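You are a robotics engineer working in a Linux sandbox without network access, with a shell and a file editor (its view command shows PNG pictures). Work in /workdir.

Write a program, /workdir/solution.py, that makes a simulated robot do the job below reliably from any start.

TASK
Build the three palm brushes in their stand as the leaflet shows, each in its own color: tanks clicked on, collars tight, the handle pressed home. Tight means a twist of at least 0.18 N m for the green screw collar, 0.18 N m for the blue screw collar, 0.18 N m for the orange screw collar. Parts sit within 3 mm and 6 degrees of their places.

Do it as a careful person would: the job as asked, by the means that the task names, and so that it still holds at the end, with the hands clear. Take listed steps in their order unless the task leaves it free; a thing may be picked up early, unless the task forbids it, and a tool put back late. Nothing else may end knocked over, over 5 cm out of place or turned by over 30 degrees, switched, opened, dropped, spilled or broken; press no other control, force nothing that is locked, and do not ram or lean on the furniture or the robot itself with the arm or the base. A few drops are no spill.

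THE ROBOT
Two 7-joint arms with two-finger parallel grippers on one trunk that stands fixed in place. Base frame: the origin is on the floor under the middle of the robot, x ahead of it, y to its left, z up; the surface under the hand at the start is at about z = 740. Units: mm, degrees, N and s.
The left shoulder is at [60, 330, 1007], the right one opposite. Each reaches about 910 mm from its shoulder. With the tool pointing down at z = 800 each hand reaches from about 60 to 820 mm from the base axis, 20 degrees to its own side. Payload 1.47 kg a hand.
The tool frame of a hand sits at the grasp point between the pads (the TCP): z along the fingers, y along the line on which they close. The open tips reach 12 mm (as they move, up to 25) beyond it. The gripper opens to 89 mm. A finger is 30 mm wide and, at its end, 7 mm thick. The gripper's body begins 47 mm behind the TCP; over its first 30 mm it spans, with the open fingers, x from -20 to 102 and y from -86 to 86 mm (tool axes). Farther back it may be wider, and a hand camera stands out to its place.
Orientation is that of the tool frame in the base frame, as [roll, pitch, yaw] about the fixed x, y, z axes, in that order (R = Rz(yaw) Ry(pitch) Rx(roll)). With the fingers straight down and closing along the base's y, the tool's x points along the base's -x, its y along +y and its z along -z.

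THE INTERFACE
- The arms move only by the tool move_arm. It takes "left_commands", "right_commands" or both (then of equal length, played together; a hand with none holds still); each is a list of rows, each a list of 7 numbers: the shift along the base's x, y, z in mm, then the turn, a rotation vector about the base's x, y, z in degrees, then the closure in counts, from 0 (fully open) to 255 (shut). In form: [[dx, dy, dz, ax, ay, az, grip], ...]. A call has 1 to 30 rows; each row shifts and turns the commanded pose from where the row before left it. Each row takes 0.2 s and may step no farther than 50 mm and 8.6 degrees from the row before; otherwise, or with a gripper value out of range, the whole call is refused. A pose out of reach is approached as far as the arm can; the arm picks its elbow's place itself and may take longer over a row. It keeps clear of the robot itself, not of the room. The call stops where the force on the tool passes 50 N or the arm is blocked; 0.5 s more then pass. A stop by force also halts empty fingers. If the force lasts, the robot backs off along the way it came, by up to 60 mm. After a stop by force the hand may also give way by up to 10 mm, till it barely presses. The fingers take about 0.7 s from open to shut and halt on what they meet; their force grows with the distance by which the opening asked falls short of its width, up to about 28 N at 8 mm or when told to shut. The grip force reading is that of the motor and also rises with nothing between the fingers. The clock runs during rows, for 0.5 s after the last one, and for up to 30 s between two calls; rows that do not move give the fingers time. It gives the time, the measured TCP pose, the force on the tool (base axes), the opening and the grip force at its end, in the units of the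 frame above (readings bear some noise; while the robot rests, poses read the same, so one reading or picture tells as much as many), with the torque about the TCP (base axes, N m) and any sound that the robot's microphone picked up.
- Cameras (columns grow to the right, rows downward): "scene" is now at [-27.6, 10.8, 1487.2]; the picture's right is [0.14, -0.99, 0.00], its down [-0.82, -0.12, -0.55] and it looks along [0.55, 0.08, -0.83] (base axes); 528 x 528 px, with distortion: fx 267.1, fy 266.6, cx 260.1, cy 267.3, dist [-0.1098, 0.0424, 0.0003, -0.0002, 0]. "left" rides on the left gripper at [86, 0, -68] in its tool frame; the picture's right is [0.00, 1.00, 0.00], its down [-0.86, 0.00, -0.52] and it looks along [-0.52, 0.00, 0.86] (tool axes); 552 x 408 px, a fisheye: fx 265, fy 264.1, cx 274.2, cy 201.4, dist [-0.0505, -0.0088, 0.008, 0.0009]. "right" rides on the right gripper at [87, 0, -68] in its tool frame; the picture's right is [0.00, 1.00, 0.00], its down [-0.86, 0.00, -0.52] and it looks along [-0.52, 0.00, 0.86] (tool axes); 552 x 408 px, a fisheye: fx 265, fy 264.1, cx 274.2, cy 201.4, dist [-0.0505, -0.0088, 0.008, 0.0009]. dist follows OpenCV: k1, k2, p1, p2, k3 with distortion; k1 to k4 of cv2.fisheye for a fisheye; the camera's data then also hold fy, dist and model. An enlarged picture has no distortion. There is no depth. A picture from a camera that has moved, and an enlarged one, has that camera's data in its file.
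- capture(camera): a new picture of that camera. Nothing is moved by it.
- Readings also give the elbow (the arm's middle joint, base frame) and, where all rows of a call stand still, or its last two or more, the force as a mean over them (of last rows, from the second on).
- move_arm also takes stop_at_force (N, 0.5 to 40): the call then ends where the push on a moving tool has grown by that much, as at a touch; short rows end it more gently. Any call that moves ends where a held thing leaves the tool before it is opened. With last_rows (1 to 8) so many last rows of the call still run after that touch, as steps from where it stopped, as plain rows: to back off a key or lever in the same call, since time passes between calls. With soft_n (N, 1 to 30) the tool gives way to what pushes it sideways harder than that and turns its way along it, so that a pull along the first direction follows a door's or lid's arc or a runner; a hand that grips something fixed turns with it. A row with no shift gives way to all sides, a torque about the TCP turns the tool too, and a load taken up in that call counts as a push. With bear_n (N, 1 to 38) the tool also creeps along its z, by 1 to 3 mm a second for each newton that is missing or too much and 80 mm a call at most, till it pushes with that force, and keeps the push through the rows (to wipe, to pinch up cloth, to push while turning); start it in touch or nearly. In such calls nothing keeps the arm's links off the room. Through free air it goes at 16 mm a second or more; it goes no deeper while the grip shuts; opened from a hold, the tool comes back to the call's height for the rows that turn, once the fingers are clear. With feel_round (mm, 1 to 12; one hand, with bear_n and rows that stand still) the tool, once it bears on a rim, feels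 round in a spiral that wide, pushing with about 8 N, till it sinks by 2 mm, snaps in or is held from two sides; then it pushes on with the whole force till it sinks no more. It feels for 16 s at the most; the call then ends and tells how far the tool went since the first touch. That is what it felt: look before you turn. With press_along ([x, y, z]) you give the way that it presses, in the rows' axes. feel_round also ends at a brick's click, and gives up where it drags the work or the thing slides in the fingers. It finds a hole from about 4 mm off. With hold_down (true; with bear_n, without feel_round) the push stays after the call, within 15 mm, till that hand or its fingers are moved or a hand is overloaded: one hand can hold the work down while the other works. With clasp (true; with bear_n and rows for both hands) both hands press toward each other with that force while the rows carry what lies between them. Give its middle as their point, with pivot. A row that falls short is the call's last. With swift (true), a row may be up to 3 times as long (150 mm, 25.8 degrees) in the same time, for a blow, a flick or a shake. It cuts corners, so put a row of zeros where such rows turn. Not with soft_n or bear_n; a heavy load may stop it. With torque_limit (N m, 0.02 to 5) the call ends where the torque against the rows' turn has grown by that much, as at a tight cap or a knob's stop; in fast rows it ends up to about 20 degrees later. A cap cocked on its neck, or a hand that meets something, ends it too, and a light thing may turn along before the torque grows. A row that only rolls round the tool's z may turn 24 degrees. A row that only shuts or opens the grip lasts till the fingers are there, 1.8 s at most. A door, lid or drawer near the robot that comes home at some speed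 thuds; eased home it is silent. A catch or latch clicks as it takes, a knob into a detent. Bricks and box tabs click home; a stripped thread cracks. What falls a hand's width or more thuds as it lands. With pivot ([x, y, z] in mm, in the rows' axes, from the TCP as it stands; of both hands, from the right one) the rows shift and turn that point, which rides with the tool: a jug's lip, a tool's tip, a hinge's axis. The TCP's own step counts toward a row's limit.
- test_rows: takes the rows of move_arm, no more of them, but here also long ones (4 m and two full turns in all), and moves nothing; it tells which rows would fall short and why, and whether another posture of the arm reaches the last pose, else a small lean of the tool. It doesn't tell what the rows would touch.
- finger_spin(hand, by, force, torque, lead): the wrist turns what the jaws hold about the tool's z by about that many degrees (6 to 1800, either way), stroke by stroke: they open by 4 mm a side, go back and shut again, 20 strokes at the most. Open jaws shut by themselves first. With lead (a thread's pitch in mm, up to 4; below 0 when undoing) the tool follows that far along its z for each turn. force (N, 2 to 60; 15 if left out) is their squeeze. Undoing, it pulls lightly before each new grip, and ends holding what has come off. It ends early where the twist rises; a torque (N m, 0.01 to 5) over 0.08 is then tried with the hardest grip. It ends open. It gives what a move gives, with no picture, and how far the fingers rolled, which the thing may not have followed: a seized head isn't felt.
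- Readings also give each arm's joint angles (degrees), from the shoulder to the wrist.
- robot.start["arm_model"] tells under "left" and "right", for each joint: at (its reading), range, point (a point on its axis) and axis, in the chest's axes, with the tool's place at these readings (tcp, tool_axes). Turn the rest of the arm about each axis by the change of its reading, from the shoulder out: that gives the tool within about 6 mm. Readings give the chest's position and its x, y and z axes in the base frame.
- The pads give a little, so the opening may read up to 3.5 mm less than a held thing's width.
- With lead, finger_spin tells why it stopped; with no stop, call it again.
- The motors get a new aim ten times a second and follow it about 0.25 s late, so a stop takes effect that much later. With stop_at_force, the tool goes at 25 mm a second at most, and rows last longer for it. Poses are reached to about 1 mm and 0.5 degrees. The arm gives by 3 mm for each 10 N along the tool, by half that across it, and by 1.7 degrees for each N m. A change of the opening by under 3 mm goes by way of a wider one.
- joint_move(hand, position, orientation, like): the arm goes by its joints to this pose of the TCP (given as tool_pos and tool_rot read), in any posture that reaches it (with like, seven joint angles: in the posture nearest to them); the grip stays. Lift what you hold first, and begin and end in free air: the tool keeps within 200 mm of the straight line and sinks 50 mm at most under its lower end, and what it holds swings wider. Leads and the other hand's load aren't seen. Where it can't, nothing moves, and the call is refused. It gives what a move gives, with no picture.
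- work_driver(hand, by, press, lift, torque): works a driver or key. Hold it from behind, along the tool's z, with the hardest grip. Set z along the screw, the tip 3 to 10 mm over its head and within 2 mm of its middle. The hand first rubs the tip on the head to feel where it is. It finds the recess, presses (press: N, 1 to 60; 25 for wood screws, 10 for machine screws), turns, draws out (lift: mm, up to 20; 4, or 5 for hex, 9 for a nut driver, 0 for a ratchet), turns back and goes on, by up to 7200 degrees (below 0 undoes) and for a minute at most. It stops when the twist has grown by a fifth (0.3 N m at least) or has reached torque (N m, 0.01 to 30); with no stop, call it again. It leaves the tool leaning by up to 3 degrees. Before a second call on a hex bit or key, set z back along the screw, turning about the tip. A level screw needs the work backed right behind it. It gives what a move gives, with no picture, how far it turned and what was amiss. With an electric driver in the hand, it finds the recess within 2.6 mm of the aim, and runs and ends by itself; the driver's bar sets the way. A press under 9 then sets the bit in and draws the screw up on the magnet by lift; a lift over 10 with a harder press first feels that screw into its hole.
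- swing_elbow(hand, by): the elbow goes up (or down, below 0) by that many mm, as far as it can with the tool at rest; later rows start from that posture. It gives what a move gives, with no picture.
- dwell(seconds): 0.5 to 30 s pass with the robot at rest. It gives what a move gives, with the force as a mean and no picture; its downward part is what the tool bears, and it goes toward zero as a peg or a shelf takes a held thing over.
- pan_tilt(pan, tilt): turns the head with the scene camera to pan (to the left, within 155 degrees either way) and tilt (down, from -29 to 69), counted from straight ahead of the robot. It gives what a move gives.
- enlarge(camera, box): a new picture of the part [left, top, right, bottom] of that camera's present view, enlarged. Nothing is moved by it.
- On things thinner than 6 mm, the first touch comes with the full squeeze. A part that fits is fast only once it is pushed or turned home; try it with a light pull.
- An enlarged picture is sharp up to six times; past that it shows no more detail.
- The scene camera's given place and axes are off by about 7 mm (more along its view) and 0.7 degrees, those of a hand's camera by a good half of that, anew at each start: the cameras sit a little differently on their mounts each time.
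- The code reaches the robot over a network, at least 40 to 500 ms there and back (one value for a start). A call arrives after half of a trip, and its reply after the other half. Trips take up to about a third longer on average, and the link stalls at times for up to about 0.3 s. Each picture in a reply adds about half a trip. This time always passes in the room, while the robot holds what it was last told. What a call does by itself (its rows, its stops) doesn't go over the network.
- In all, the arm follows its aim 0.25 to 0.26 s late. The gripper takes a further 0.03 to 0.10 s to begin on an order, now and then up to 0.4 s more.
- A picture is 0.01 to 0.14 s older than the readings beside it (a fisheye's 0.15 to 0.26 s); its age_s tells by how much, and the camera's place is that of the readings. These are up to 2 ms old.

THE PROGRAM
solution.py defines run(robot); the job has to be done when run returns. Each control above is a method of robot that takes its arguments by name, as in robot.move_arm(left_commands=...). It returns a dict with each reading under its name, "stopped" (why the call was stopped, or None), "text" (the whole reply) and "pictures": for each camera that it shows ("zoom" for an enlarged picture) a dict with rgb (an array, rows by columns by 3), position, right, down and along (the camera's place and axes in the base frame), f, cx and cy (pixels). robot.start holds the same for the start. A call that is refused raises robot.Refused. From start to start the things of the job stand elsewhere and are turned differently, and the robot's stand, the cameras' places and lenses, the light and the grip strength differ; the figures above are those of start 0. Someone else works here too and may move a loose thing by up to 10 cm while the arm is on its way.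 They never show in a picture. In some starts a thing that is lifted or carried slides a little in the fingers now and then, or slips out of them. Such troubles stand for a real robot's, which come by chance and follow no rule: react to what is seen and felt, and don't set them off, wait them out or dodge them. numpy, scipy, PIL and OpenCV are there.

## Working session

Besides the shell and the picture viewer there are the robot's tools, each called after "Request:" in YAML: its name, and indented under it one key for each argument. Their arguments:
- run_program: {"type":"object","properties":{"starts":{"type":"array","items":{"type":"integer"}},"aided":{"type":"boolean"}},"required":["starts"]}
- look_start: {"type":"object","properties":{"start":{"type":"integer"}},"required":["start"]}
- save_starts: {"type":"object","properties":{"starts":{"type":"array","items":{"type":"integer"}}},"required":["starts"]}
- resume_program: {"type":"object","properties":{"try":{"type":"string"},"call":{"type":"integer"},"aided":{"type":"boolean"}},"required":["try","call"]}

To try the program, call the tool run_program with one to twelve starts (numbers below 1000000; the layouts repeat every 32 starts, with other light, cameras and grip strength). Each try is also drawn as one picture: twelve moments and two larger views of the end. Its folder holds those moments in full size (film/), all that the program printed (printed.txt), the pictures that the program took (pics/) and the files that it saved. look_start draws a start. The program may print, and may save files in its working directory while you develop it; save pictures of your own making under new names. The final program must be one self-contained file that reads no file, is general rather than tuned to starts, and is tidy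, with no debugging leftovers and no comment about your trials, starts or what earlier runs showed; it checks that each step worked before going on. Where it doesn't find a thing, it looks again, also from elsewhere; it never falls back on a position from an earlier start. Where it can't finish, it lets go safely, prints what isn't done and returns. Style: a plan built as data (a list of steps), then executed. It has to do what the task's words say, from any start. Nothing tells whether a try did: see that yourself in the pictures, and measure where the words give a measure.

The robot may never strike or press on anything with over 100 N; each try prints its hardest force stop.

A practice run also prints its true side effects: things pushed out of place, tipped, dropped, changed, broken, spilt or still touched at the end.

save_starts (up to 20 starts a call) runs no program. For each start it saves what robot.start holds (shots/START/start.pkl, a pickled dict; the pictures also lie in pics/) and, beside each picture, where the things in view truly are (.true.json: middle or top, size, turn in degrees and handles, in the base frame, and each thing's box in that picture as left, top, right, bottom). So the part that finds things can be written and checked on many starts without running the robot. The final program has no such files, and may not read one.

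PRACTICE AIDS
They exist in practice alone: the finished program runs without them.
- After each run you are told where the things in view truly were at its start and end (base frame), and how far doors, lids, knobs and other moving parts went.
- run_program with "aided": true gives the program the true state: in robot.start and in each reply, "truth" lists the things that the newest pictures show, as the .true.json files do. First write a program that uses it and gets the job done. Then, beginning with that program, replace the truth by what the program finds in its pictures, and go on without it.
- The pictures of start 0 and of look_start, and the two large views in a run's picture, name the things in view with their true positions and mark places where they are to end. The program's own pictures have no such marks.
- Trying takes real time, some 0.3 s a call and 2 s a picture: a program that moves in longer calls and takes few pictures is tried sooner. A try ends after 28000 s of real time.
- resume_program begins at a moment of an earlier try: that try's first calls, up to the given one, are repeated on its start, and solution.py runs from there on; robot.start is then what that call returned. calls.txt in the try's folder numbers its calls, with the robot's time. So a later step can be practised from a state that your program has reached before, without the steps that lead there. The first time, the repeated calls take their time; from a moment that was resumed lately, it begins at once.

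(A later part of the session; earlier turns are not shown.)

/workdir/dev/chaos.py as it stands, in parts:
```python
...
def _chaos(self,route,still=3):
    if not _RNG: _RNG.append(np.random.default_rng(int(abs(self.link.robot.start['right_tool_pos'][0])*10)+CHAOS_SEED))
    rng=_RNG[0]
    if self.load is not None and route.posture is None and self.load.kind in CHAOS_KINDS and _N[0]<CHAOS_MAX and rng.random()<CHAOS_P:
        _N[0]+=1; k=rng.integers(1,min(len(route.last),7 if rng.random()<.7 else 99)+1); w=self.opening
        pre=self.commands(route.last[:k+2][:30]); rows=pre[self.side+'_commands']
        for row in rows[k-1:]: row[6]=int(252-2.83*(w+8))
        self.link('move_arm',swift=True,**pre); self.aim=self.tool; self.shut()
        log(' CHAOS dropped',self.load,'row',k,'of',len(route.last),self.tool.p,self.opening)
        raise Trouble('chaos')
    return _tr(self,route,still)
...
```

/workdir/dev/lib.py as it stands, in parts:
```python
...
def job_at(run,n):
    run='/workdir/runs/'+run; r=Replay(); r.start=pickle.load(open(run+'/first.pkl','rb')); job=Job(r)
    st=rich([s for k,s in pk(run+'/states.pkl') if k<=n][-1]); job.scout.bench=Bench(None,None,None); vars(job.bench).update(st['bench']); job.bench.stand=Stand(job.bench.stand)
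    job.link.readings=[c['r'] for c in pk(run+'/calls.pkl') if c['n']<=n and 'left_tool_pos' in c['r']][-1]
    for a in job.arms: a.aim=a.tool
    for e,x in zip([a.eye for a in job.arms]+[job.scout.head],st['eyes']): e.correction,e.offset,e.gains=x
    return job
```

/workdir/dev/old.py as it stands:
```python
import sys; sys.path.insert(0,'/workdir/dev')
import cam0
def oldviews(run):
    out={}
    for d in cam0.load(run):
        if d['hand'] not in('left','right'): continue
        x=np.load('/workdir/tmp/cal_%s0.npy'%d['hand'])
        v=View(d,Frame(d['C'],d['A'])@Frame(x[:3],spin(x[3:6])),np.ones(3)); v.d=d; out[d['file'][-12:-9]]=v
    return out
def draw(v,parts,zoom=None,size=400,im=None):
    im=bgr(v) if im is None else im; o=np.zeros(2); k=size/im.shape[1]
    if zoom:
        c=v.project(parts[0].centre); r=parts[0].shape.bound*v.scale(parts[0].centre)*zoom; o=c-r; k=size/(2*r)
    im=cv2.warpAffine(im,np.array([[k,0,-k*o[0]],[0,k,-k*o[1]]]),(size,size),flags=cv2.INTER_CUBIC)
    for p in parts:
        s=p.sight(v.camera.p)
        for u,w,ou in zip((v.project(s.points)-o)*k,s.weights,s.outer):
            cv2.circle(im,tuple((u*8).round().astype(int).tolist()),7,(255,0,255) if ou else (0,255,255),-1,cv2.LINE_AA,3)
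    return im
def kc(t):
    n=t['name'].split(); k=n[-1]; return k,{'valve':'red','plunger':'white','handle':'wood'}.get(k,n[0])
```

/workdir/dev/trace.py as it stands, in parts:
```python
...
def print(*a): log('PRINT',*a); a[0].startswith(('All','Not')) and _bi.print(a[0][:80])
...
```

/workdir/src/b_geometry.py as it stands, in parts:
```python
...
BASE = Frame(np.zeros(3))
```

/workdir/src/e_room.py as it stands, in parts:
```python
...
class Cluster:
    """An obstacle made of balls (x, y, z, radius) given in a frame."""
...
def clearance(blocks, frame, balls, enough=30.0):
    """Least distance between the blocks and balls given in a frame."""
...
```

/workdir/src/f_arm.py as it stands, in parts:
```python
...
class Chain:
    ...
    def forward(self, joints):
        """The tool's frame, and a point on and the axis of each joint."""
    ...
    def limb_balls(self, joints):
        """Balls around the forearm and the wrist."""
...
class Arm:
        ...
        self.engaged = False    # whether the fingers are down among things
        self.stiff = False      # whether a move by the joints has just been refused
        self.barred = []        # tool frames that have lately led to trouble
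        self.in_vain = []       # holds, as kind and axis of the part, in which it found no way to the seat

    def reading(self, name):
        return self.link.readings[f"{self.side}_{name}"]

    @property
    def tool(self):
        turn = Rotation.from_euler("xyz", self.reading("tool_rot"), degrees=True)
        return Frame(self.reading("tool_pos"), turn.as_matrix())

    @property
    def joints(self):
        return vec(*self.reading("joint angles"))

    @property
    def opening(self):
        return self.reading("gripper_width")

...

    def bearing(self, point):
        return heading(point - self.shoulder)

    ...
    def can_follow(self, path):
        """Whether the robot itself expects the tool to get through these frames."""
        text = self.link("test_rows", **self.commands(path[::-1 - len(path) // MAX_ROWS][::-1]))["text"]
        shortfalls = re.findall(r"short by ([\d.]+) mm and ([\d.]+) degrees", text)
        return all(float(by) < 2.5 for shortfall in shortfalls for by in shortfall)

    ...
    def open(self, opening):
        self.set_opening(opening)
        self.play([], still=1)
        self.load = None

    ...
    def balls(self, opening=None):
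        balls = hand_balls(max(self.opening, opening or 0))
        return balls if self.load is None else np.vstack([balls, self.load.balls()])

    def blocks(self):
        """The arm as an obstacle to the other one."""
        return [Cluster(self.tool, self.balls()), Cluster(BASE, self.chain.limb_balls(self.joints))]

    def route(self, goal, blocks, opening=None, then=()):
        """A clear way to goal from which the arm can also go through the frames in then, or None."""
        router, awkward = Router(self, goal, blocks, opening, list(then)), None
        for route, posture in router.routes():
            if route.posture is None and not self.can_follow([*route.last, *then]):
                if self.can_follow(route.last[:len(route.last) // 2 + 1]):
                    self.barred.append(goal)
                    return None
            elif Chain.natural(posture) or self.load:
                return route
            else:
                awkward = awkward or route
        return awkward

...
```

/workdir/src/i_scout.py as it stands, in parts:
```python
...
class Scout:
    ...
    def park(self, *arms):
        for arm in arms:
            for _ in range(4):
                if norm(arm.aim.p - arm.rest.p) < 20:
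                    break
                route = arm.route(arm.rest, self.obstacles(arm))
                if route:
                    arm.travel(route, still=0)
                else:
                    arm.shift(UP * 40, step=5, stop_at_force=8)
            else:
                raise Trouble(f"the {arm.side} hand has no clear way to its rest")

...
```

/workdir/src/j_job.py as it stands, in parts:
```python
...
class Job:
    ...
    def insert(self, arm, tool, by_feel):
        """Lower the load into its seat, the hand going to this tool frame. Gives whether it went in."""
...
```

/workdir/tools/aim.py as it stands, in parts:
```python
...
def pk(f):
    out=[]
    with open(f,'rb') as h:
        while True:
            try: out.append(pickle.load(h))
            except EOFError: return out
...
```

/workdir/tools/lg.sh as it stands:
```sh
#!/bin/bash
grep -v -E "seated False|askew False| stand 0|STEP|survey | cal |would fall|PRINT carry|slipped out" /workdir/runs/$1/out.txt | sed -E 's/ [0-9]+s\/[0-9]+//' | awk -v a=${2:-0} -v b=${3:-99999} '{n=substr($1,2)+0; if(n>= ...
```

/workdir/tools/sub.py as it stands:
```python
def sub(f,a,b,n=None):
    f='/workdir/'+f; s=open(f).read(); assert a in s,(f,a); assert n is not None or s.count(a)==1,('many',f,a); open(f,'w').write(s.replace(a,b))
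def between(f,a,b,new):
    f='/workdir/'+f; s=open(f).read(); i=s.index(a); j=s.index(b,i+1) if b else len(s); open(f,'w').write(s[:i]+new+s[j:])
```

```bash
cd /workdir; for r in 65 66 68 70 71 73; do echo == $r; grep -E "PRINT|CHAOS| drag|set_aside" runs/026_start$r/out.txt | grep -v -E "chaos|slipped out" | sed -E 's/ [0-9]+s\/[0-9]+//; s/PRINT put in the //; s/ of the / /; s/ brush//; s/CHAOS dropped/DROP/; s/ row.*//; s/set_aside.*/aside/' | cut -c1-75 | awk '{k=$0; sub(/^#[0-9]+ +/,"",k); if(k==p){n++} else {if(n>0)printf " x%d",n+1; printf "%s%s",(NR>1?" | ":""),$0; n=0}; p=k} END{print ""}' | cut -c1-1500; done
```

```text
== 65
#116  DROP blue head | #228  DROP red valve | #420  DROP green button | #567  DROP orange collar x2 | #665 PRINT All threees are built and the handle is home.
== 66
#192  DROP red valve | #227 valve blue: the fingers missed the red valve | #289  DROP red valve x4 | #683  DROP green tank | #901  DROP orange button | #1003  DROP blue collar | #1074 PRINT All threees are built and the handle is home.
== 68
#107  DROP blue head | #286 PRINT carry the orange tank: the left hand did not arrive: stopped in | #403  DROP green button x4 | #688 button green: the fingers missed the green button | #742  DROP green button x3 | #969 PRINT Not done: put in the button green; put in the collar of the gree
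== 70
#173  DROP red valve | #230 valve orange: the fingers missed the red valve | #275  aside | #340  DROP blue tank | #467  DROP white plunger | #632 plunger orange: the white plunger was not found x8 | #1728  DROP blue button | #1863  drag blue button 0.56 [589.9 2.0 776.5] t19.7 (err 0.9 -0.0 5.5 t0)  | #1881  drag blue button 0.60 [588.7 1.7 771.0] t0.0 (err -0.3 -0.3 -0.0 t0) | #1901  drag blue button 0.59 [588.7 2.0 771.0] t0.0 (err -0.3 0.0 -0.0 t0)  | #1919  drag blue button 0.61 [588.4 2.0 771.0] t0.0 (err -0.6 0.0 -0.0 t0)  | #1939  drag blue button 0.60 [588.6 2.0 771.0] t0.0 (err -0.4 -0.0 -0.0 t0) | #1958  drag blue button 0.59 [588.5 2.1 771.0] t0.0 (err -1.5 0.1 -0.0 t0)  | #1975  drag blue button 0.59 [589.4 2.2 771.0] t0.0 (err -0.6 0.2 -0.0 t0)  | #1975 button blue: the blue button could not be set upright | #2011  drag blue button 0.62 [589.4 2.2 771.0] t0.0 (err -0.6 0.2 -0.0 t0)  | #2029  drag blue button 0.57 [589.4 2.0 771.0] t0.0 (err -0.6 0.0 -0.0 t0)  | #2050  drag blue button 0.57 [589.3 2.2 771.0] t0.0 (err -0.7 0.2 -0.0 t0)  x2 | #2089  drag blue button 0.58 [589.3 2.2 771.0] t0.0 (err -0.7 0.2 -0.0 t0)  | #2108  drag blue button 0.58 [589.4 2.2 771.0] t0.0 (err -0.6 0.2 -0.0 t0)  | #2126  drag blue button 0.58 [589.3 2.3 771.0] t0.0 (err -0.7 0.3 -0.0 t0)  | #2126 button blue: the blue button could not be set upright | #2161  drag blue button 0.60 [589.2 2.3 771.0] t0.0 (err -0.8 0.3 -0.0 t0)  | #2181  drag blue button 0.59 [589.2 2.4 771.0] t0.0 (err
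== 71
#216  DROP green tank x2 | #405  DROP white plunger | #556 plunger orange: the white plunger was not found x7 | #1489  DROP green button | #1617 button green: the right hand did not arrive: out of reach | #1625 PRINT recover: the right hand did not arrive: out of reach x3 | #1649 PRINT clear the hands: the right hand did not arrive: out of reach | #1649 PRINT Not done: put in the plunger orange; put in the button of the g
== 73
#92  DROP green head | #116  DROP blue head x2 | #212  DROP red valve x5 | #647  DROP blue tank | #927 PRINT All threees are built and the handle is home.
```

```bash
cd /workdir && tools/lg.sh 026_start68 278 300 200; tools/lg.sh 026_start71 1489 1630 250 | tail -14; python3 tools/aim.py 026_start71 1590 1626 -j | cut -c1-130 | tail -14
```

```text
#279  examine left orange tank 0.92 [623.9 345.1 776.0] t0.0 moved 0.26 0.05
#284  grip left lean 0 skew 0 cost 16 w 46.4 f 27.6
#286    ! ['stopped in row 9 (left hand): the held thing left the tool; the commanded pose is now the measured one']
#1489  CHAOS dropped green button row 6 of 11 [427.  -47.8 905.2] 0.0
#1516  seated True white plunger 0.81 [459.4 80.4 826.1] t0.6 (err 0.4 0.4 0.1 t0) off [ 0.1 -0.3  0.1] free 1.43 0.27
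#1521  found 1 missing [('plunger', 'white')]
#1524  found 1 missing [('plunger', 'white')]
#1601  examine right green button 0.93 [343.5 -151.5 760.9] t180.0 (err 0.5 -0.5 -0.1 t180) moved 0.35 0.04
#1606  grip right lean 30 skew 150 cost 268 w 34.9 f 28.3
#1609  held green button 0.74 [453.2 214.9 798.0] t89.0 (err -0.8 -0.1 0.0 t90) slid [-0.   0.3  0. ] [-0.   1.1  0. ]
#1612  set_down True [ 0.1 -0.5 -0.7] F [0.3 0.3 2.1] lean 59
#1617    ! ['right hand out of reach, approached as far as the arm can: row 1 (row 1: the arm would meet the other arm; short by 24.0 mm and 0.0 degrees)']
#1617 PRINT put in the button of the green brush: the right hand did not arrive: out of reach
#1625    ! ['right hand out of reach, approached as far as the arm can: row 1 (row 1: the arm would meet the other arm; short by 34.0 mm and 0.0 degrees)']
#1625 PRINT recover: the right hand did not arrive: out of reach
1600 2210.2 r 15 d [  72.6  338.9 -189.4] r 46 err [-0.9 -3.1 -0.3]  [-21.   1.  32. 140.  28.  60.  38.]
1602 2213.8 r 1 d [ 0.3  0.1 -0. ] r 0 err [ 0.2 -3.2 -0.1]  [-21.   1.  32. 139.  28.  60.  38.]
1603 2217.3 r 14 d [-23.   22.9 -56.3] r 0 err [-0.4 -2.7  0.3]  [-18.   8.  34. 145.  30.  48.  38.]
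1604 2218.5 r 2 d [ 1.2  0.2 -1.5] r 0 err [-0.3 -2.9  0.1]  [-18.   8.  34. 144.  30.  48.  38.]
1605 2219.8 r 1 d [0. 0. 0.] r 0 err [-0.3 -2.9  0.2]  [-18.   8.  34. 144.  30.  48.  38.]
1606 2221.1 r 3 d [ 0.  0. 28.] r 0 err [-0.1 -2.5  0.4]  [-18.   3.  34. 144.  31.  53.  38.]
1608 2227.5 r 21 d [ 82.9 385.2  -5.4] r 91 err [ 0.  -3.2  0.3]  [-79. -81. 120.  59.   1.  71. 102.]
1610 2229.4 r 1 d [0.3 0.2 0. ] r 1 err [-0.1 -2.8 -0.4]  [-80. -80. 120.  59.   2.  70. 102.]
1611 2231.3 r 6 d [  0.    0.  -21.5] r 0 err [-0.2 -3.5 -0.2]  [-80. -82. 121.  58.   2.  70. 103.]
1612 2232.8 r 4 d [ 0.   0.  -7.5] r 0 err [-0.3 -3.3  0.8]  [-80. -83. 121.  57.   3.  70. 103.]
1613 2233.9 r 1 d [0. 0. 0.] r 0 err [-0.4 -3.4 -0.3]  [-80. -83. 121.  57.   3.  70. 103.]
1614 2236.7 r 7 d [-48.3  27.8  33.5] r 0 err [ 0.6 -3.3 -0. ]  [-90. -73. 152.  47. -29.  83. 115.]
1617 2239.2 r 8 d [  22.6 -175.3  118.8] r 59 err [ -21.9  171.9 -102.3]  [-90. -71. 151.  48. -29.  83. 114.]
1625 2241.9 r 8 d [  22.4 -175.3  102.1] r 59 err [ -44.2  347.  -204.8]  [-90. -71. 151.  48. -29.  83. 114.]
```

```bash
cd /workdir && cat > tmp/t.py <<'E'
exec(open('/workdir/dev/lib.py').read())
for run,n in [('026_start71',1617),('022_start10',522)]:
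    job=job_at(run,n); L,R=job.arms
    print(run,L.joints,R.joints,L.reading('elbow'),R.reading('elbow'),L.tool.p,R.tool.p)
    print(' clearance',clearance(L.blocks(),BASE,R.chain.limb_balls(R.joints),300))
    print(L.chain.forward(L.joints)[1][[0,1,3,4,5]].round().tolist(),R.chain.forward(R.joints)[1][[0,1,3,4,5]].round().tolist())
import collections
C=collections.Counter()
for d in sorted(glob.glob('runs/02[2-6]_*')):
    for c in pk(d+'/calls.pkl'):
        for m in re.findall(r'row \d+: ([^;]*);',c['r']['text'])[:1]: C[c['name'],m]+=1
print(C)
E
python3 tmp/t.py; python3 - <<'E'
import sys; sys.path.insert(0,'/workdir/tools')
from aim import *
for c in pk('/workdir/runs/026_start71/calls.pkl'):
    if 1615<=c['n']<=1625: print(c['n'],c['name'],[l[:170] for l in c['r']['text'].split('\n') if 'reach' in l or 'short' in l])
E
```

```text
026_start71 [-18.6 -35.6 -15.3 137.   -8.9  77.8 -19.3] [-89.8 -71.1 151.3  48.4 -29.2  83.3 113.8] [-68.3, 301.9, 1278.1] [83.7, -36.1, 1056.9] [ 300.   519.9 1029.6] [385.5 254.3 827.9]
 clearance 125.42630996933121
[[60.0, 330.0, 1007.0], [60.0, 330.0, 1007.0], [-67.0, 302.0, 1275.0], [233.0, 484.0, 1277.0], [233.0, 484.0, 1277.0]] [[60.0, -330.0, 1007.0], [60.0, -330.0, 1007.0], [84.0, -38.0, 1058.0], [181.0, 291.0, 981.0], [181.0, 291.0, 981.0]]
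022_start10 [-42.1 -33.8 112.  106.3  11.5  54.2 159.7] [-25.7 -35.  -10.2 137.3  -5.7  76.7 -22.9] [-40.2, 175.7, 1237.7] [-57.9, -283.5, 1276.8] [ 223.9 -202.7  930.2] [ 300.  -522.4 1030.6]
 clearance 103.63188001598903
[[60.0, 330.0, 1007.0], [60.0, 330.0, 1007.0], [-40.0, 173.0, 1240.0], [106.0, -133.0, 1149.0], [106.0, -133.0, 1149.0]] [[60.0, -330.0, 1007.0], [60.0, -330.0, 1007.0], [-57.0, -284.0, 1277.0], [234.0, -481.0, 1277.0], [234.0, -481.0, 1277.0]]
Counter({('test_rows', 'the arm would meet the other arm'): 103, ('move_arm', 'the arm would meet the other arm'): 6, ('test_rows', "the arm would meet the robot's body"): 1})
1615 test_rows ['right hand would fall short: row 1, 2, 3, 4, 5, 6 (row 1: the arm would meet the other arm; short by 25.0 mm and 0.0 degrees; another posture of the arm reaches the last ']
1616 test_rows ['right hand would fall short: row 1, 2, 3, 4, 5, 6 (row 1: the arm would meet the other arm; short by 25.0 mm and 0.0 degrees; another posture of the arm reaches the last ']
1617 move_arm ['right hand out of reach, approached as far as the arm can: row 1 (row 1: the arm would meet the other arm; short by 24.0 mm and 0.0 degrees)']
1618 test_rows ['right hand would fall short: row 1, 2, 3, 4, 5, 6, 7, 8, 9, 10, 11, 12, 13, 14, 15, 16, 17 (row 1: the arm would meet the other arm; short by 38.0 mm and 3.0 degrees; ano']
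1619 test_rows ['right hand would fall short: row 1, 2, 3, 4, 5, 6, 7, 8, 9 (row 1: the arm would meet the other arm; short by 38.0 mm and 3.0 degrees; another posture of the arm reaches ']
1620 test_rows ['every row is in reach']
1621 test_rows ['right hand would fall short: row 1, 2, 3, 4, 5, 6, 7, 8, 9, 10, 11, 12, 13, 14, 15, 16, 17 (row 1: the arm would meet the other arm; short by 48.0 mm and 4.0 degrees; ano']
1622 test_rows ['right hand would fall short: row 1, 2, 3, 4, 5, 6, 7, 8, 9 (row 1: the arm would meet the other arm; short by 48.0 mm and 4.0 degrees; another posture of the arm reaches ']
1623 test_rows ['right hand would fall short: row 1, 2, 3, 4, 5, 6 (row 1: the arm would meet the other arm; short by 34.0 mm and 0.0 degrees; another posture of the arm reaches the last ']
1624 test_rows ['right hand would fall short: row 1, 2, 3, 4, 5, 6 (row 1: the arm would meet the other arm; short by 34.0 mm and 0.0 degrees; another posture of the arm reaches the last ']
1625 move_arm ['right hand out of reach, approached as far as the arm can: row 1 (row 1: the arm would meet the other arm; short by 34.0 mm and 0.0 degrees)']
```

```bash
cd /workdir && python3 - <<'E'
exec(open('tools/sub.py').read())
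sub('src/f_arm.py','''        """The arm as an obstacle to the other one."""
        return [Cluster(self.tool, self.balls()), Cluster(BASE, self.chain.limb_balls(self.joints))]
''','''        """The arm as an obstacle to the other one, which gives it a wide berth while it rests."""
        limbs = self.chain.limb_balls(self.joints) + [0, 0, 0, 90 * self.rests]
        return [Cluster(self.tool, self.balls()), Cluster(BASE, limbs)]
''')
sub('src/f_arm.py','''    def bearing(self, point):''','''    @property
    def rests(self):
        return norm(self.aim.p - self.rest.p) < 25

    def bearing(self, point):''')
sub('src/i_scout.py',"if norm(arm.aim.p - arm.rest.p) < 20:","if arm.rests:")
sub('src/f_arm.py','''            if route.posture is None and not self.can_follow([*route.last, *then]):
''','''            if route.first and not self.can_follow(route.first):
                continue
            if route.posture is None and not self.can_follow([*route.last, *then]):
''')
E
tools/lg.sh 026_start66 192 260 150; tools/lg.sh 026_start70 173 300 150;  tools/lg.sh 026_start68 403 480 150; tools/lg.sh 026_start68 660 745 150
```

```text
#192  CHAOS dropped red valve row 5 of 6 [559.3  -3.5 865.1] 0.1
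#217  seated True blue head 0.87 [558.3 -4.8 780.1] t0.4 (err -0.7 0.2 0.1 t0) off [-0.1  0.3  0.1] free -0.19 0.45
#222  examine left red valve 0.96 [389.5 142.3 763.0] t0.0 (err -0.5 0.3 -0.0 t0) moved 0.57 0.01
#227  grip left lean 0 skew 0 cost 20 w 34.9 f 0.0
#227 PRINT put in the valve of the blue brush: the fingers missed the red valve
#251  seated True blue head 0.87 [558.5 -4.8 780.1] t0.4 (err -0.5 0.2 0.1 t0) off [ 1.  -0.2  0.1] free -0.15 0.46
#256  found 2 missing []
#259  found 1 missing []
#173  CHAOS dropped red valve row 2 of 10 [424.2 242.7 863.1] 0.2
#198  seated True blue head 0.86 [608.3 46.0 780.1] t0.2 (err -0.7 0.0 0.1 t0) off [0.1 0.  0.1] free 0.13 0.19
#201  examine left red valve 0.95 [469.5 389.9 763.0] t0.0 (err -0.5 -0.1 -0.0 t0) moved 0.87 0.02
#206  grip left lean 0 skew 0 cost 20 w 13.9 f 27.7
#209  held red valve 0.64 [606.7 46.4 835.7] t0.6 (err -0.3 0.4 -0.3 t0) slid [-0.2  0.2 -0.1] [ 0.2 -0.4  0. ]
#213  insert  True [ 0.1 -0.2  0. ] F [-0.5  0.3  0.5] lean 0
#216  seated True red valve 0.92 [608.3 45.7 793.1] t1.1 (err -0.7 -0.3 0.1 t0) off [-0.  -0.3  0.1] free 2.28 1.51
#221  found 1 missing []
#224  examine left red valve 0.95 [392.6 275.6 751.0] t0.0 (err -0.4 0.6 -0.0 t0) moved 1.24 0.02
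#230  grip left lean 0 skew 0 cost 20 w 34.7 f 0.0
#230 PRINT put in the valve of the orange brush: the fingers missed the red valve
#254  seated True orange head 0.88 [608.5 -42.2 780.1] t0.3 (err -0.5 -0.2 0.1 t0) off [-0.1 -0.   0.1] free -0.06 0.36
#259  found 1 missing []
#262  found 1 missing []
#265  examine left red valve 0.88 [395.4 337.9 746.9] t90.1 (err -0.6 -0.1 -0.1 t90) moved 0.15 1.36
#270  grip left lean 0 skew 90 cost 34 w 22.8 f 27.5
#275  set_aside [552.4 379.4 844.7]
#278  examine left red valve 0.91 [563.4 385.6 758.9] t89.3 (err -0.6 0.6 -0.1 t90) moved 0.78 1.15
#282  grip left lean 64 skew 25 cost 161 w 14.1 f 28.4
#285  held red valve 0.73 [602.8 265.2 791.5] t0.1 (err -0.2 0.2 0.5 t2) slid [ 0.2 -0.1  0.3] [ 0.2 -0.1 -0.1]
#288  set_down True [-0.1  0.2  0.4] F [-0.4  0.1  2.5] lean 25
#293  examine left red valve 0.94 [602.8 265.2 763.0] t0.0 (err -0.2 0.2 -0.0 t0) moved 0.18 0.03
#297  grip left lean 0 skew 0 cost 25 w 14.1 f 27.9
#300  held red valve 0.62 [606.9 -42.2 835.1] t0.6 (err -0.1 -0.2 1.1 t1) slid [-0.1  0.9 -0. ] [ 0.  -0.5  0. ]
#403  CHAOS dropped green button row 5 of 8 [580.1 141.8 904.6] 0.0
#428  seated True white plunger 0.80 [557.5 181.7 826.0] t0.5 (err -0.5 -0.3 0.0 t0) off [-0.1  0.4  0. ] free 1.41 0.13
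#433  found 1 missing []
#436  examine left green button 0.92 [648.4 32.6 761.0] t0.0 (err -0.6 -0.4 0.0 t0) moved 0.96 0.01
#440  grip left lean 0 skew 0 cost 22 w 26.0 f 27.7
#443  CHAOS dropped green button row 6 of 7 [556.2 179.7 904.2] 0.0
#468  seated True white plunger 0.82 [557.6 181.6 826.0] t0.6 (err -0.4 -0.4 0.0 t0) off [ 0.1 -0.1  0. ] free 1.58 0.12
#473  found 1 missing []
#476  found 1 missing []
#479  examine left green button 0.85 [634.6 149.6 764.1] t144.2 (err -0.4 0.6 0.1 t145) moved 0.38 0.72
#661  grip left lean 30 skew 150 cost 339 w 36.0 f 27.7
#664  held green button 0.76 [454.6 335.4 796.3] t89.1 (err -0.4 0.4 -0.7 t90) slid [0.1 0.2 0.1] [ 0.2  0.8 -0.1]
#668  set_down True [ 0.9 -0.5  0.1] F [ 0.3 -0.7  0.8] lean 59
#677  examine left green button 0.93 [434.8 328.9 761.0] t180.0 (err -0.2 -0.1 -0.0 t180) moved 21.47 90.03
#682  examine right green button 0.82 [433.2 327.8 761.0] t180.0 (err -1.8 -1.2 -0.0 t180) moved 2.02 0.04
#688  grip right lean 30 skew 150 cost 348 w 56.0 f 0.0
#688 PRINT put in the button of the green brush: the fingers missed the green button
#718  seated True white plunger 0.82 [557.8 181.4 826.0] t0.5 (err -0.2 -0.6 0.0 t0) off [ 0.1 -0.   0. ] free 1.34 0.15
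#723  found 1 missing []
#726  found 1 missing []
#731  examine right green button 0.84 [472.7 389.2 761.0] t180.0 (err -1.3 -1.8 -0.0 t180) moved 2.36 0.02
#736  grip right lean 30 skew 150 cost 357 w 35.2 f 27.8
#739  held green button 0.75 [552.1 314.8 794.6] t89.1 (err 0.1 -0.2 -0.4 t90) slid [-2.6  0.2  1.4] [ 0.1  0.6 -0.1]
#742  CHAOS dropped green button row 1 of 1 [528.8 315.1 810.9] 0.2
```

```bash
cd /workdir && ls && wc -l src/* && cat tools/build.sh
```

```text
dev
pics
runs
shots
solution.py
src
start0
tmp
tools
    55 src/a_head.py
    98 src/b_geometry.py
   121 src/c1_shapes.py
   130 src/c2_kit.py
   191 src/d1_camera.py
   132 src/d2_stand.py
   202 src/d3_fit.py
    76 src/d4_survey.py
    86 src/e_room.py
   439 src/f_arm.py
    93 src/g_bench.py
   214 src/h_plan.py
   233 src/i_scout.py
   410 src/j_job.py
  2480 total
#!/bin/bash
cd /workdir; python3 - "$@" <<'PY'
import sys,glob
s='\n\n'.join(open(f).read() for f in sorted(glob.glob('src/*.py')))
for f in sys.argv[1:]: s+=open(f).read()
compile(s,'solution.py','exec'); open('solution.py','w').write(s)
PY
```

```bash
cd /workdir && cat src/j_job.py
```

```text
# ------------------------------------------------------------------ the work

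PITCH = 3.0
COLLAR_TRAVEL = 5.0
PRESS_FORCE = 18.0
TWIST_AIM = 0.45            # well above the 0.18 N m asked for
HOLD_Z, HOLD_LEAN, HOLD_DEPTH = PLATE_Z + 49, 78.0, 14.0
TURN_LEAN, TURN_SWING = 8.0, 16.0


class Job:
    """The steps of the plan."""

    def __init__(self, robot):
        self.link = Link(robot)
        self.arms = [Arm(self.link, side) for side in ("left", "right")]
        self.scout = Scout(self.link, self.arms)
        self.done = set()
        self.taken_at = None    # the tool's frame where the last part was picked up

    @property
    def bench(self):
        return self.scout.bench

    def bring(self, arm, tool, opening, *then):
        """Take an empty hand to the standoff of a tool frame, if there is a way."""
        route = arm.route(standoff(tool), self.scout.obstacles(arm), opening, (tool, *then))
        if route:
            arm.set_opening(opening)
            arm.travel(route)
        return bool(route)

    def approach(self, part, grasps):
        """Go to the first grasp of a loose part that can be reached. Gives the part as seen there and the grasp."""
        for looks in itertools.count():
            options, nearest = itertools.tee(itertools.islice(grasps(part), 12))
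            for grasp in nearest if looks else ():
                there, here = standoff(grasp.tool), grasp.arm.aim
                if norm(there.p - here.p) < 15 and norm(rotvec(there.R @ here.R.T)) < 20:
                    return part, grasp
            for grasp in options:
                arm = grasp.arm
                if grasp.blind and not looks:
                    arm = next(self.scout.hovering(part.centre, 200), arm)
                    break
                self.scout.make_way(arm)
                if self.bring(arm, grasp.tool, grasp.opening, grasp.tool.shifted(grasp.way)):
                    if grasp.blind or looks > 2:
                        return part, grasp
                    break
            else:
                return part, None
            part = self.scout.examine(arm, part)

    def set_aside(self, arm):
        """Put the held part on a free spot, turned as it is, or else back where it came from."""
        load = arm.load.at(arm.aim @ arm.load.frame)
        tools = [arm.aim.shifted(spot - [*load.centre[:2], load.bottom]) for spot in self.bench.free_spots(load.centre)]
        for tool in tools * load.shape.round + [self.taken_at]:
            route = arm.route(tool.shifted(UP * LIFT), self.scout.obstacles(arm), then=(tool, standoff(tool)))
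            if route:
                arm.travel(route)
                break
        else:
            arm.feel_way(tool.shifted(UP * LIFT))
        arm.trim(tool.shifted(UP * LIFT))
        arm.shift(-UP * (LIFT + 3), step=3, stop_at_force=4)
        self.bench.loose.append(arm.load.at(arm.tool @ arm.load.frame))
        arm.back_off()

    def drag(self, part, grasp):
        """Press lightly on a part and pull it along."""
        arm = grasp.arm
        arm.close_in(grasp.tool.shifted(UP * 3))
        unloaded = arm.force[2]
        for _ in range(10):
            if arm.force[2] < unloaded + 2:
                arm.shift(-UP * 0.7, still=3)
        arm.shift(grasp.way, step=4, stop_at_force=7)
        arm.shift(UP * 5, still=3)
        arm.back_off()
        self.bench.loose.remove(part)
        self.scout.search_round(part.centre + grasp.way, 90, 220, sides=2)

    def free_up(self, part):
        """Move a part that cannot be grasped properly, or else one of its neighbours."""
        bench = self.bench
        near = sorted(bench.loose, key=lambda other: norm(other.centre - part.centre))
        for other in [other for other in near if other.shape.round and norm(other.centre - part.centre) < 110]:
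            planner = Planner(bench, self.arms, other)
            other, grasp = self.approach(other, planner.any_grasps)
            if grasp:
                self.grip(other, grasp)
                return self.set_aside(grasp.arm)
            other, grasp = self.approach(other, planner.drags)
            if grasp:
                return self.drag(other, grasp)
        bench.loose = [other for other in bench.loose if not other.overlaps(part)]
        self.scout.mirages.append(part)
        raise Trouble(f"there is no way to grasp the {part}")

    def grip(self, part, grasp):
        arm = grasp.arm
        arm.set_opening(grasp.opening)
        arm.move(standoff(grasp.tool))
        arm.close_in(grasp.tool)
        self.taken_at = arm.tool
        arm.shut()
        self.bench.loose.remove(part)
        if not -3.5 < arm.opening - grasp.width < 2.5:
            arm.open(grasp.opening)
            arm.barred.append(standoff(grasp.tool))
            raise Trouble(f"the fingers missed the {part}")
        held = part.at(self.taken_at.inverse() @ part.frame)
        arm.load = held.shifted(-held.centre * [0, 1, 0]).facing(vec(0, -1, 0))
        if arm.shift(UP * LIFT, step=10):
            raise Trouble(f"the {part} did not come along")
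        arm.engaged = False

    def measure_load(self, arm):
        tool = arm.tool
        part = arm.load.at(tool @ arm.load.frame)
        if arm.opening < 6:
            raise Trouble(f"the {part} slipped out")
        found = in_fingers(arm.look(part.centre, part.shape.bound + 18), tool, part)
        if found.score < 0.3:
            raise Trouble(f"the {part} is not seen in the fingers")
        arm.load = found.at(tool.inverse() @ found.frame).facing(vec(0, -1, 0))

    def put(self, planner, arm):
        """Put the held part in its seat or, failing that, down in a better way. Gives how it was put."""
        held_up = 0
        for carried in range(8):
            placing = next(planner.placings(arm), None)
            if placing is None or placing.purpose != "seat" and not carried:
                arm.in_vain.append((arm.load.kind, arm.load.frame.axis))
            if placing is None:
                raise Trouble(f"there is no place for the {arm.load}")
            if not attempt(f"carry the {arm.load}", arm.travel, placing.route):
                self.measure_load(arm)
                continue
            self.measure_load(arm)
            tool = placing.goal.frame @ arm.load.frame.inverse()
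            if norm(tool.p - placing.tool.p) > 3 or norm(rotvec(tool.R @ placing.tool.R.T)) > 4:
                continue
            arm.move(Frame([*tool.p[:2], arm.aim.p[2]], tool.R))
            hover = arm.aim
            if self.insert(arm, tool, held_up > 0) if placing.purpose == "seat" else self.set_down(arm, tool):
                arm.back_off(still=3)
                return placing
            arm.move(hover, step=10, still=3)
            self.measure_load(arm)
            held_up += 1
            if held_up > 2 * (placing.purpose == "seat"):
                break
        raise Trouble(f"the {arm.load} does not go down")

    def set_down(self, arm, tool):
        """Lower the load till it stands on the ground. Gives whether it got that far."""
        if not arm.move(tool.shifted(UP * 6), step=5, stop_at_force=4, still=1):
            arm.trim(tool.shifted(UP * 6), within=0.8)
            arm.shift(-UP * 7.5, step=2.5, stop_at_force=4, still=1)
        return arm.tool.p[2] - tool.p[2] < 5

    def insert(self, arm, tool, by_feel):
        """Lower the load into its seat, the hand going to this tool frame. Gives whether it went in."""
        fitting = arm.load.fitting

        def is_in():
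            return self.link.snapped if fitting.snaps else arm.tool.p[2] - tool.p[2] < 2.2

        entry = fitting.mouth - fitting.seat - fitting.drop + 4
        self.link.snapped = None if fitting.snaps else self.link.snapped
        if arm.move(tool.shifted(UP * entry), step=5, stop_at_force=4, still=1):
            return is_in()
        arm.trim(tool.shifted(UP * entry))
        stopped = arm.shift(-UP * (entry + fitting.push), step=2.5, stop_at_force=fitting.force, still=1)
        if not stopped and not is_in():
            onward = vec(*np.clip(0.25 * arm.force[:2], -1, 1), -5 if fitting.snaps else -2.5)
            arm.shift(onward, step=2.5, stop_at_force=fitting.force / 2, still=1)
        if by_feel and not is_in() and arm.opening > 6:
            arm.play([], still=3, bear_n=fitting.force, feel_round=3, press_along=[0, 0, -1])
        return is_in()

    def install(self, kind, brush):
        bench = self.bench
        for _ in range(7):
            seat = bench.seat(kind, brush)
            if not any(str(part) == str(seat) for part in bench.loose):
                self.scout.survey()
            alike = [part for part in bench.loose if str(part) == str(seat)]
            if not alike:
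                self.check(*COLORS)
                raise Trouble(f"the {seat} was not found")
            planner = Planner(bench, self.arms, seat)
            part = min(alike, key=lambda part: norm(part.centre - seat.centre) + 5 * part.tilt)
            part, grasp = self.approach(part, planner.grasps)
            if grasp is None:
                self.free_up(part)
                continue
            self.grip(part, grasp)
            placing = self.put(planner, grasp.arm)
            if placing.purpose != "seat":
                bench.loose.append(placing.goal)
                bench.stops.append(placing.goal.centre)
                continue
            part = self.scout.seated(grasp.arm, seat)
            if part is None:
                raise Trouble(f"the {seat} does not sit right")
            bench.built[kind, brush] = part
            for arm in self.arms:
                arm.in_vain, arm.barred = [], []
            return
        raise Trouble(f"the {seat} could not be set upright")

    def reach_over(self, part):
        """Bring the open fingers of the nearer hand down on both sides of a part in the stand."""
        band = part.fitting.bands[0]
        place = part.frame.p + UP * (max(band.low + 3, band.high - 18) + tip_reach(band.width))
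        for arm in sorted(self.arms, key=lambda arm: norm(part.centre - arm.shoulder)):
            self.scout.make_way(arm)
            tools = [Frame(place, axes @ skewed(0)) for axes in end_frames("seat", part.shape, part)]
            for tool in sorted(tools, key=arm.effort):
                if (room_for(self.bench.blocks(), tool, band.width + 4, band.width + 10) > 0
                        and self.bring(arm, tool, band.width + 10)):
                    arm.close_in(tool)
                    return arm, tool
        raise Trouble(f"the {part} is out of reach")

    def press(self, part):
        """Grip a part in the stand and push it down."""
        arm, _ = self.reach_over(part)
        arm.shut()
        arm.shift(-UP * 14, step=2, stop_at_force=PRESS_FORCE, still=1)
        arm.back_off(still=3)
        return arm

    def click(self, brush):
        """Press a tank or the handle home again that has not been heard to snap, or has popped off since."""
        top = [part for part in self.bench.stack(brush) if part.shape.radius > 20][-1]
        if not self.scout.seated(self.press(top), top):
            raise Trouble(f"the {top} does not go down")
        self.bench.clicked[brush] = True

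    def screw(self, brush):
        """Run a collar down its thread, pressing it so that the brush stays still."""
        collar = self.bench.built["collar", brush]
        down = collar.shifted(UP * (collar.fitting.seat - COLLAR_TRAVEL - collar.bottom))
        width, travel = collar.fitting.bands[0].width, collar.bottom - down.bottom
        arm, grip = self.reach_over(collar)
        turned = 0
        while turned < travel / PITCH * 360 - 30:
            arm.roll(arm.roll_room(1))
            arm.trim(Frame(grip.p - UP * min(turned / 360 * PITCH, travel), arm.aim.R), within=0.6)
            arm.shut()
            if abs(arm.opening - width) > 2.5:
                raise Trouble(f"the fingers missed the {collar}")
            stroke = arm.roll_room(-1)
            if arm.roll(-stroke, wait=3, bear_n=5):
                raise Trouble(f"the {collar} does not turn")
            turned += stroke
            arm.open(width + 10)
        arm.roll(arm.roll_room(1) / 2)
        arm.back_off(still=3)
        self.bench.built["collar", brush] = down
        if not self.scout.seated(arm, down):
            self.bench.built["collar", brush] = collar
            raise Trouble(f"the {collar} did not go down")

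    def hold_tank(self, arm, tool):
        """Close on a tank, in the gap between the brush head and the collar."""
        width = FITTINGS["tank"].bands[0].width
        arm.close_in(tool)
        for _ in range(4):
            arm.trim(tool)
            arm.open(width + 9)
            arm.set_opening(width - 2)
            arm.play([], still=3)
            excess = arm.opening - width
            if excess < 0.8:
                arm.shut()
                return
            arm.open(width + 15)
            tool = tool.shifted(UP * (1.5 if excess > 4.5 else -1.5))
        raise Trouble("the tank cannot be held")

    def tighten(self, brush):
        """One hand holds the tank from the side while the other one turns the collar tight."""
        bench, collar = self.bench, self.bench.built["collar", brush]
        turner, holder = sorted(self.arms, key=lambda arm: norm(collar.centre - arm.shoulder))
        width, ahead = collar.fitting.bands[0].width, bench.stand.yaw
        axis = (collar.centre + bench.built["head", brush].centre) / 2
        hold = Frame([*axis[:2], HOLD_Z], downward(ahead, HOLD_LEAN, ahead)) @ Frame([0, 0, -HOLD_DEPTH])
        grip = Frame([*axis[:2], collar.bottom + 3.5], downward(ahead, TURN_LEAN, ahead + 180))
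        grip = grip @ Frame([0, 0, -tip_reach(width)])
        first, last = (grip.turned(UP * way * TURN_SWING, axis) for way in (1, -1))
        self.scout.park(turner)
        if not self.bring(holder, hold, 62):
            raise Trouble(f"the {brush} tank is out of reach")
        self.hold_tank(holder, hold)
        if not self.bring(turner, first, width + 11, last):
            raise Trouble(f"the {collar} is out of reach")
        twist = 0
        for _ in range(25):
            turner.close_in(first)
            turner.shut()
            turned = 0
            while twist < TWIST_AIM and turned < 2 * TURN_SWING:
                step = 2 if twist > 0.1 else 4
                turner.play([turner.aim.turned(-UP * step, axis)], still=1)
                twist, turned = turner.twist, turned + step
            if twist >= TWIST_AIM:
                break
            turner.open(width + 11)
        turner.back_off()
        holder.back_off(still=2)
        seated = self.scout.seated(turner, collar)
        self.scout.park(turner, holder)
        if twist < TWIST_AIM or not seated:
            raise Trouble(f"the {collar} did not get tight")

    def clear_hands(self):
        """Put down what the hands hold and take them out of the way."""
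        arms = sorted(self.arms, key=lambda arm: -arm.aim.p[2])
        for arm in arms:
            if arm.load and arm.play([], still=3) is None and arm.opening < 6:
                arm.open(20)
            if arm.load:
                self.set_aside(arm)
            elif arm.engaged:
                arm.back_off()
        self.scout.park(*arms)

    def check(self, *brushes):
        """Look at the stand and at what is built in it."""
        self.scout.follow_stand()
        for brush in brushes:
            self.scout.inspect(brush)

    def recover(self, step):
        """After trouble, clear the hands and look at what may have changed."""
        self.clear_hands()
        if step.arguments:
            self.check(*[step.brush] * (step.action is not Job.install or bool(self.bench.missing())))

    def is_done(self, step):
        if step.action is Job.install:
            return bool(self.bench) and step.arguments in self.bench.built
        if step.action is Job.click:
            return bool(self.bench) and self.bench.clicked.get(step.brush)
        return step in self.done

    def do(self, step):
        self.link.snapped = None
        try:
            step.action(self, *step.arguments)
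            self.done.add(step)
        finally:
            if self.link.snapped is not None:
                self.bench.clicked[step.brush] = self.link.snapped


# ------------------------------------------------------------------ the plan

ATTEMPTS = 8


class Step(namedtuple("Step", "words action arguments", defaults=[()])):
    def __str__(self):
        return self.words.format(*self.arguments)

    @property
    def brush(self):
        return next((argument for argument in self.arguments if argument in COLORS), None)

    def needs(self, earlier):
        return None in (self.brush, earlier.brush) or self.brush == earlier.brush


PLAN = [
    Step("find the stand", lambda job: job.scout.find_stand()),
    Step("calibrate the left camera", lambda job: job.scout.calibrate("left")),
    Step("calibrate the right camera", lambda job: job.scout.calibrate("right")),
    Step("calibrate the head camera", lambda job: job.scout.calibrate_head()),
    Step("survey the parts", lambda job: job.scout.survey()),
    *(Step("put in the {} of the {} brush", Job.install, (kind, brush)) for kind in STACK[:3] for brush in COLORS),
    *(Step("click on the {} tank", Job.click, (brush,)) for brush in COLORS),
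    *(Step("put in the {} of the {} brush", Job.install, (kind, brush)) for kind in STACK[3:] for brush in COLORS),
    *(Step("screw down the {} collar", Job.screw, (brush,)) for brush in COLORS),
    *(Step("tighten the {} collar", Job.tighten, (brush,)) for brush in COLORS),
    Step("check the brushes", lambda job: job.check(*COLORS)),
    Step("put in the {}", Job.install, ("handle", None)),
    Step("press the handle home", Job.click, (None,)),
    Step("check the handle", lambda job: job.check(None)),
]


def run(robot):
    job, attempts = Job(robot), Counter()
    while True:
        left = [step for step in PLAN if not job.is_done(step)]
        step = next((step for i, step in enumerate(left)
                     if attempts[step] < ATTEMPTS and not any(map(step.needs, left[:i]))), None)
        if step is None:
            break
        attempts[step] += 1
        if not attempt(step, job.do, step) and not any(attempt("recover", job.recover, step) for _ in range(3)):
            break
    attempt("clear the hands", job.clear_hands)
    print("Not done: " + "; ".join(map(str, left)) if left else "All three brushes are built and the handle is home.")
```

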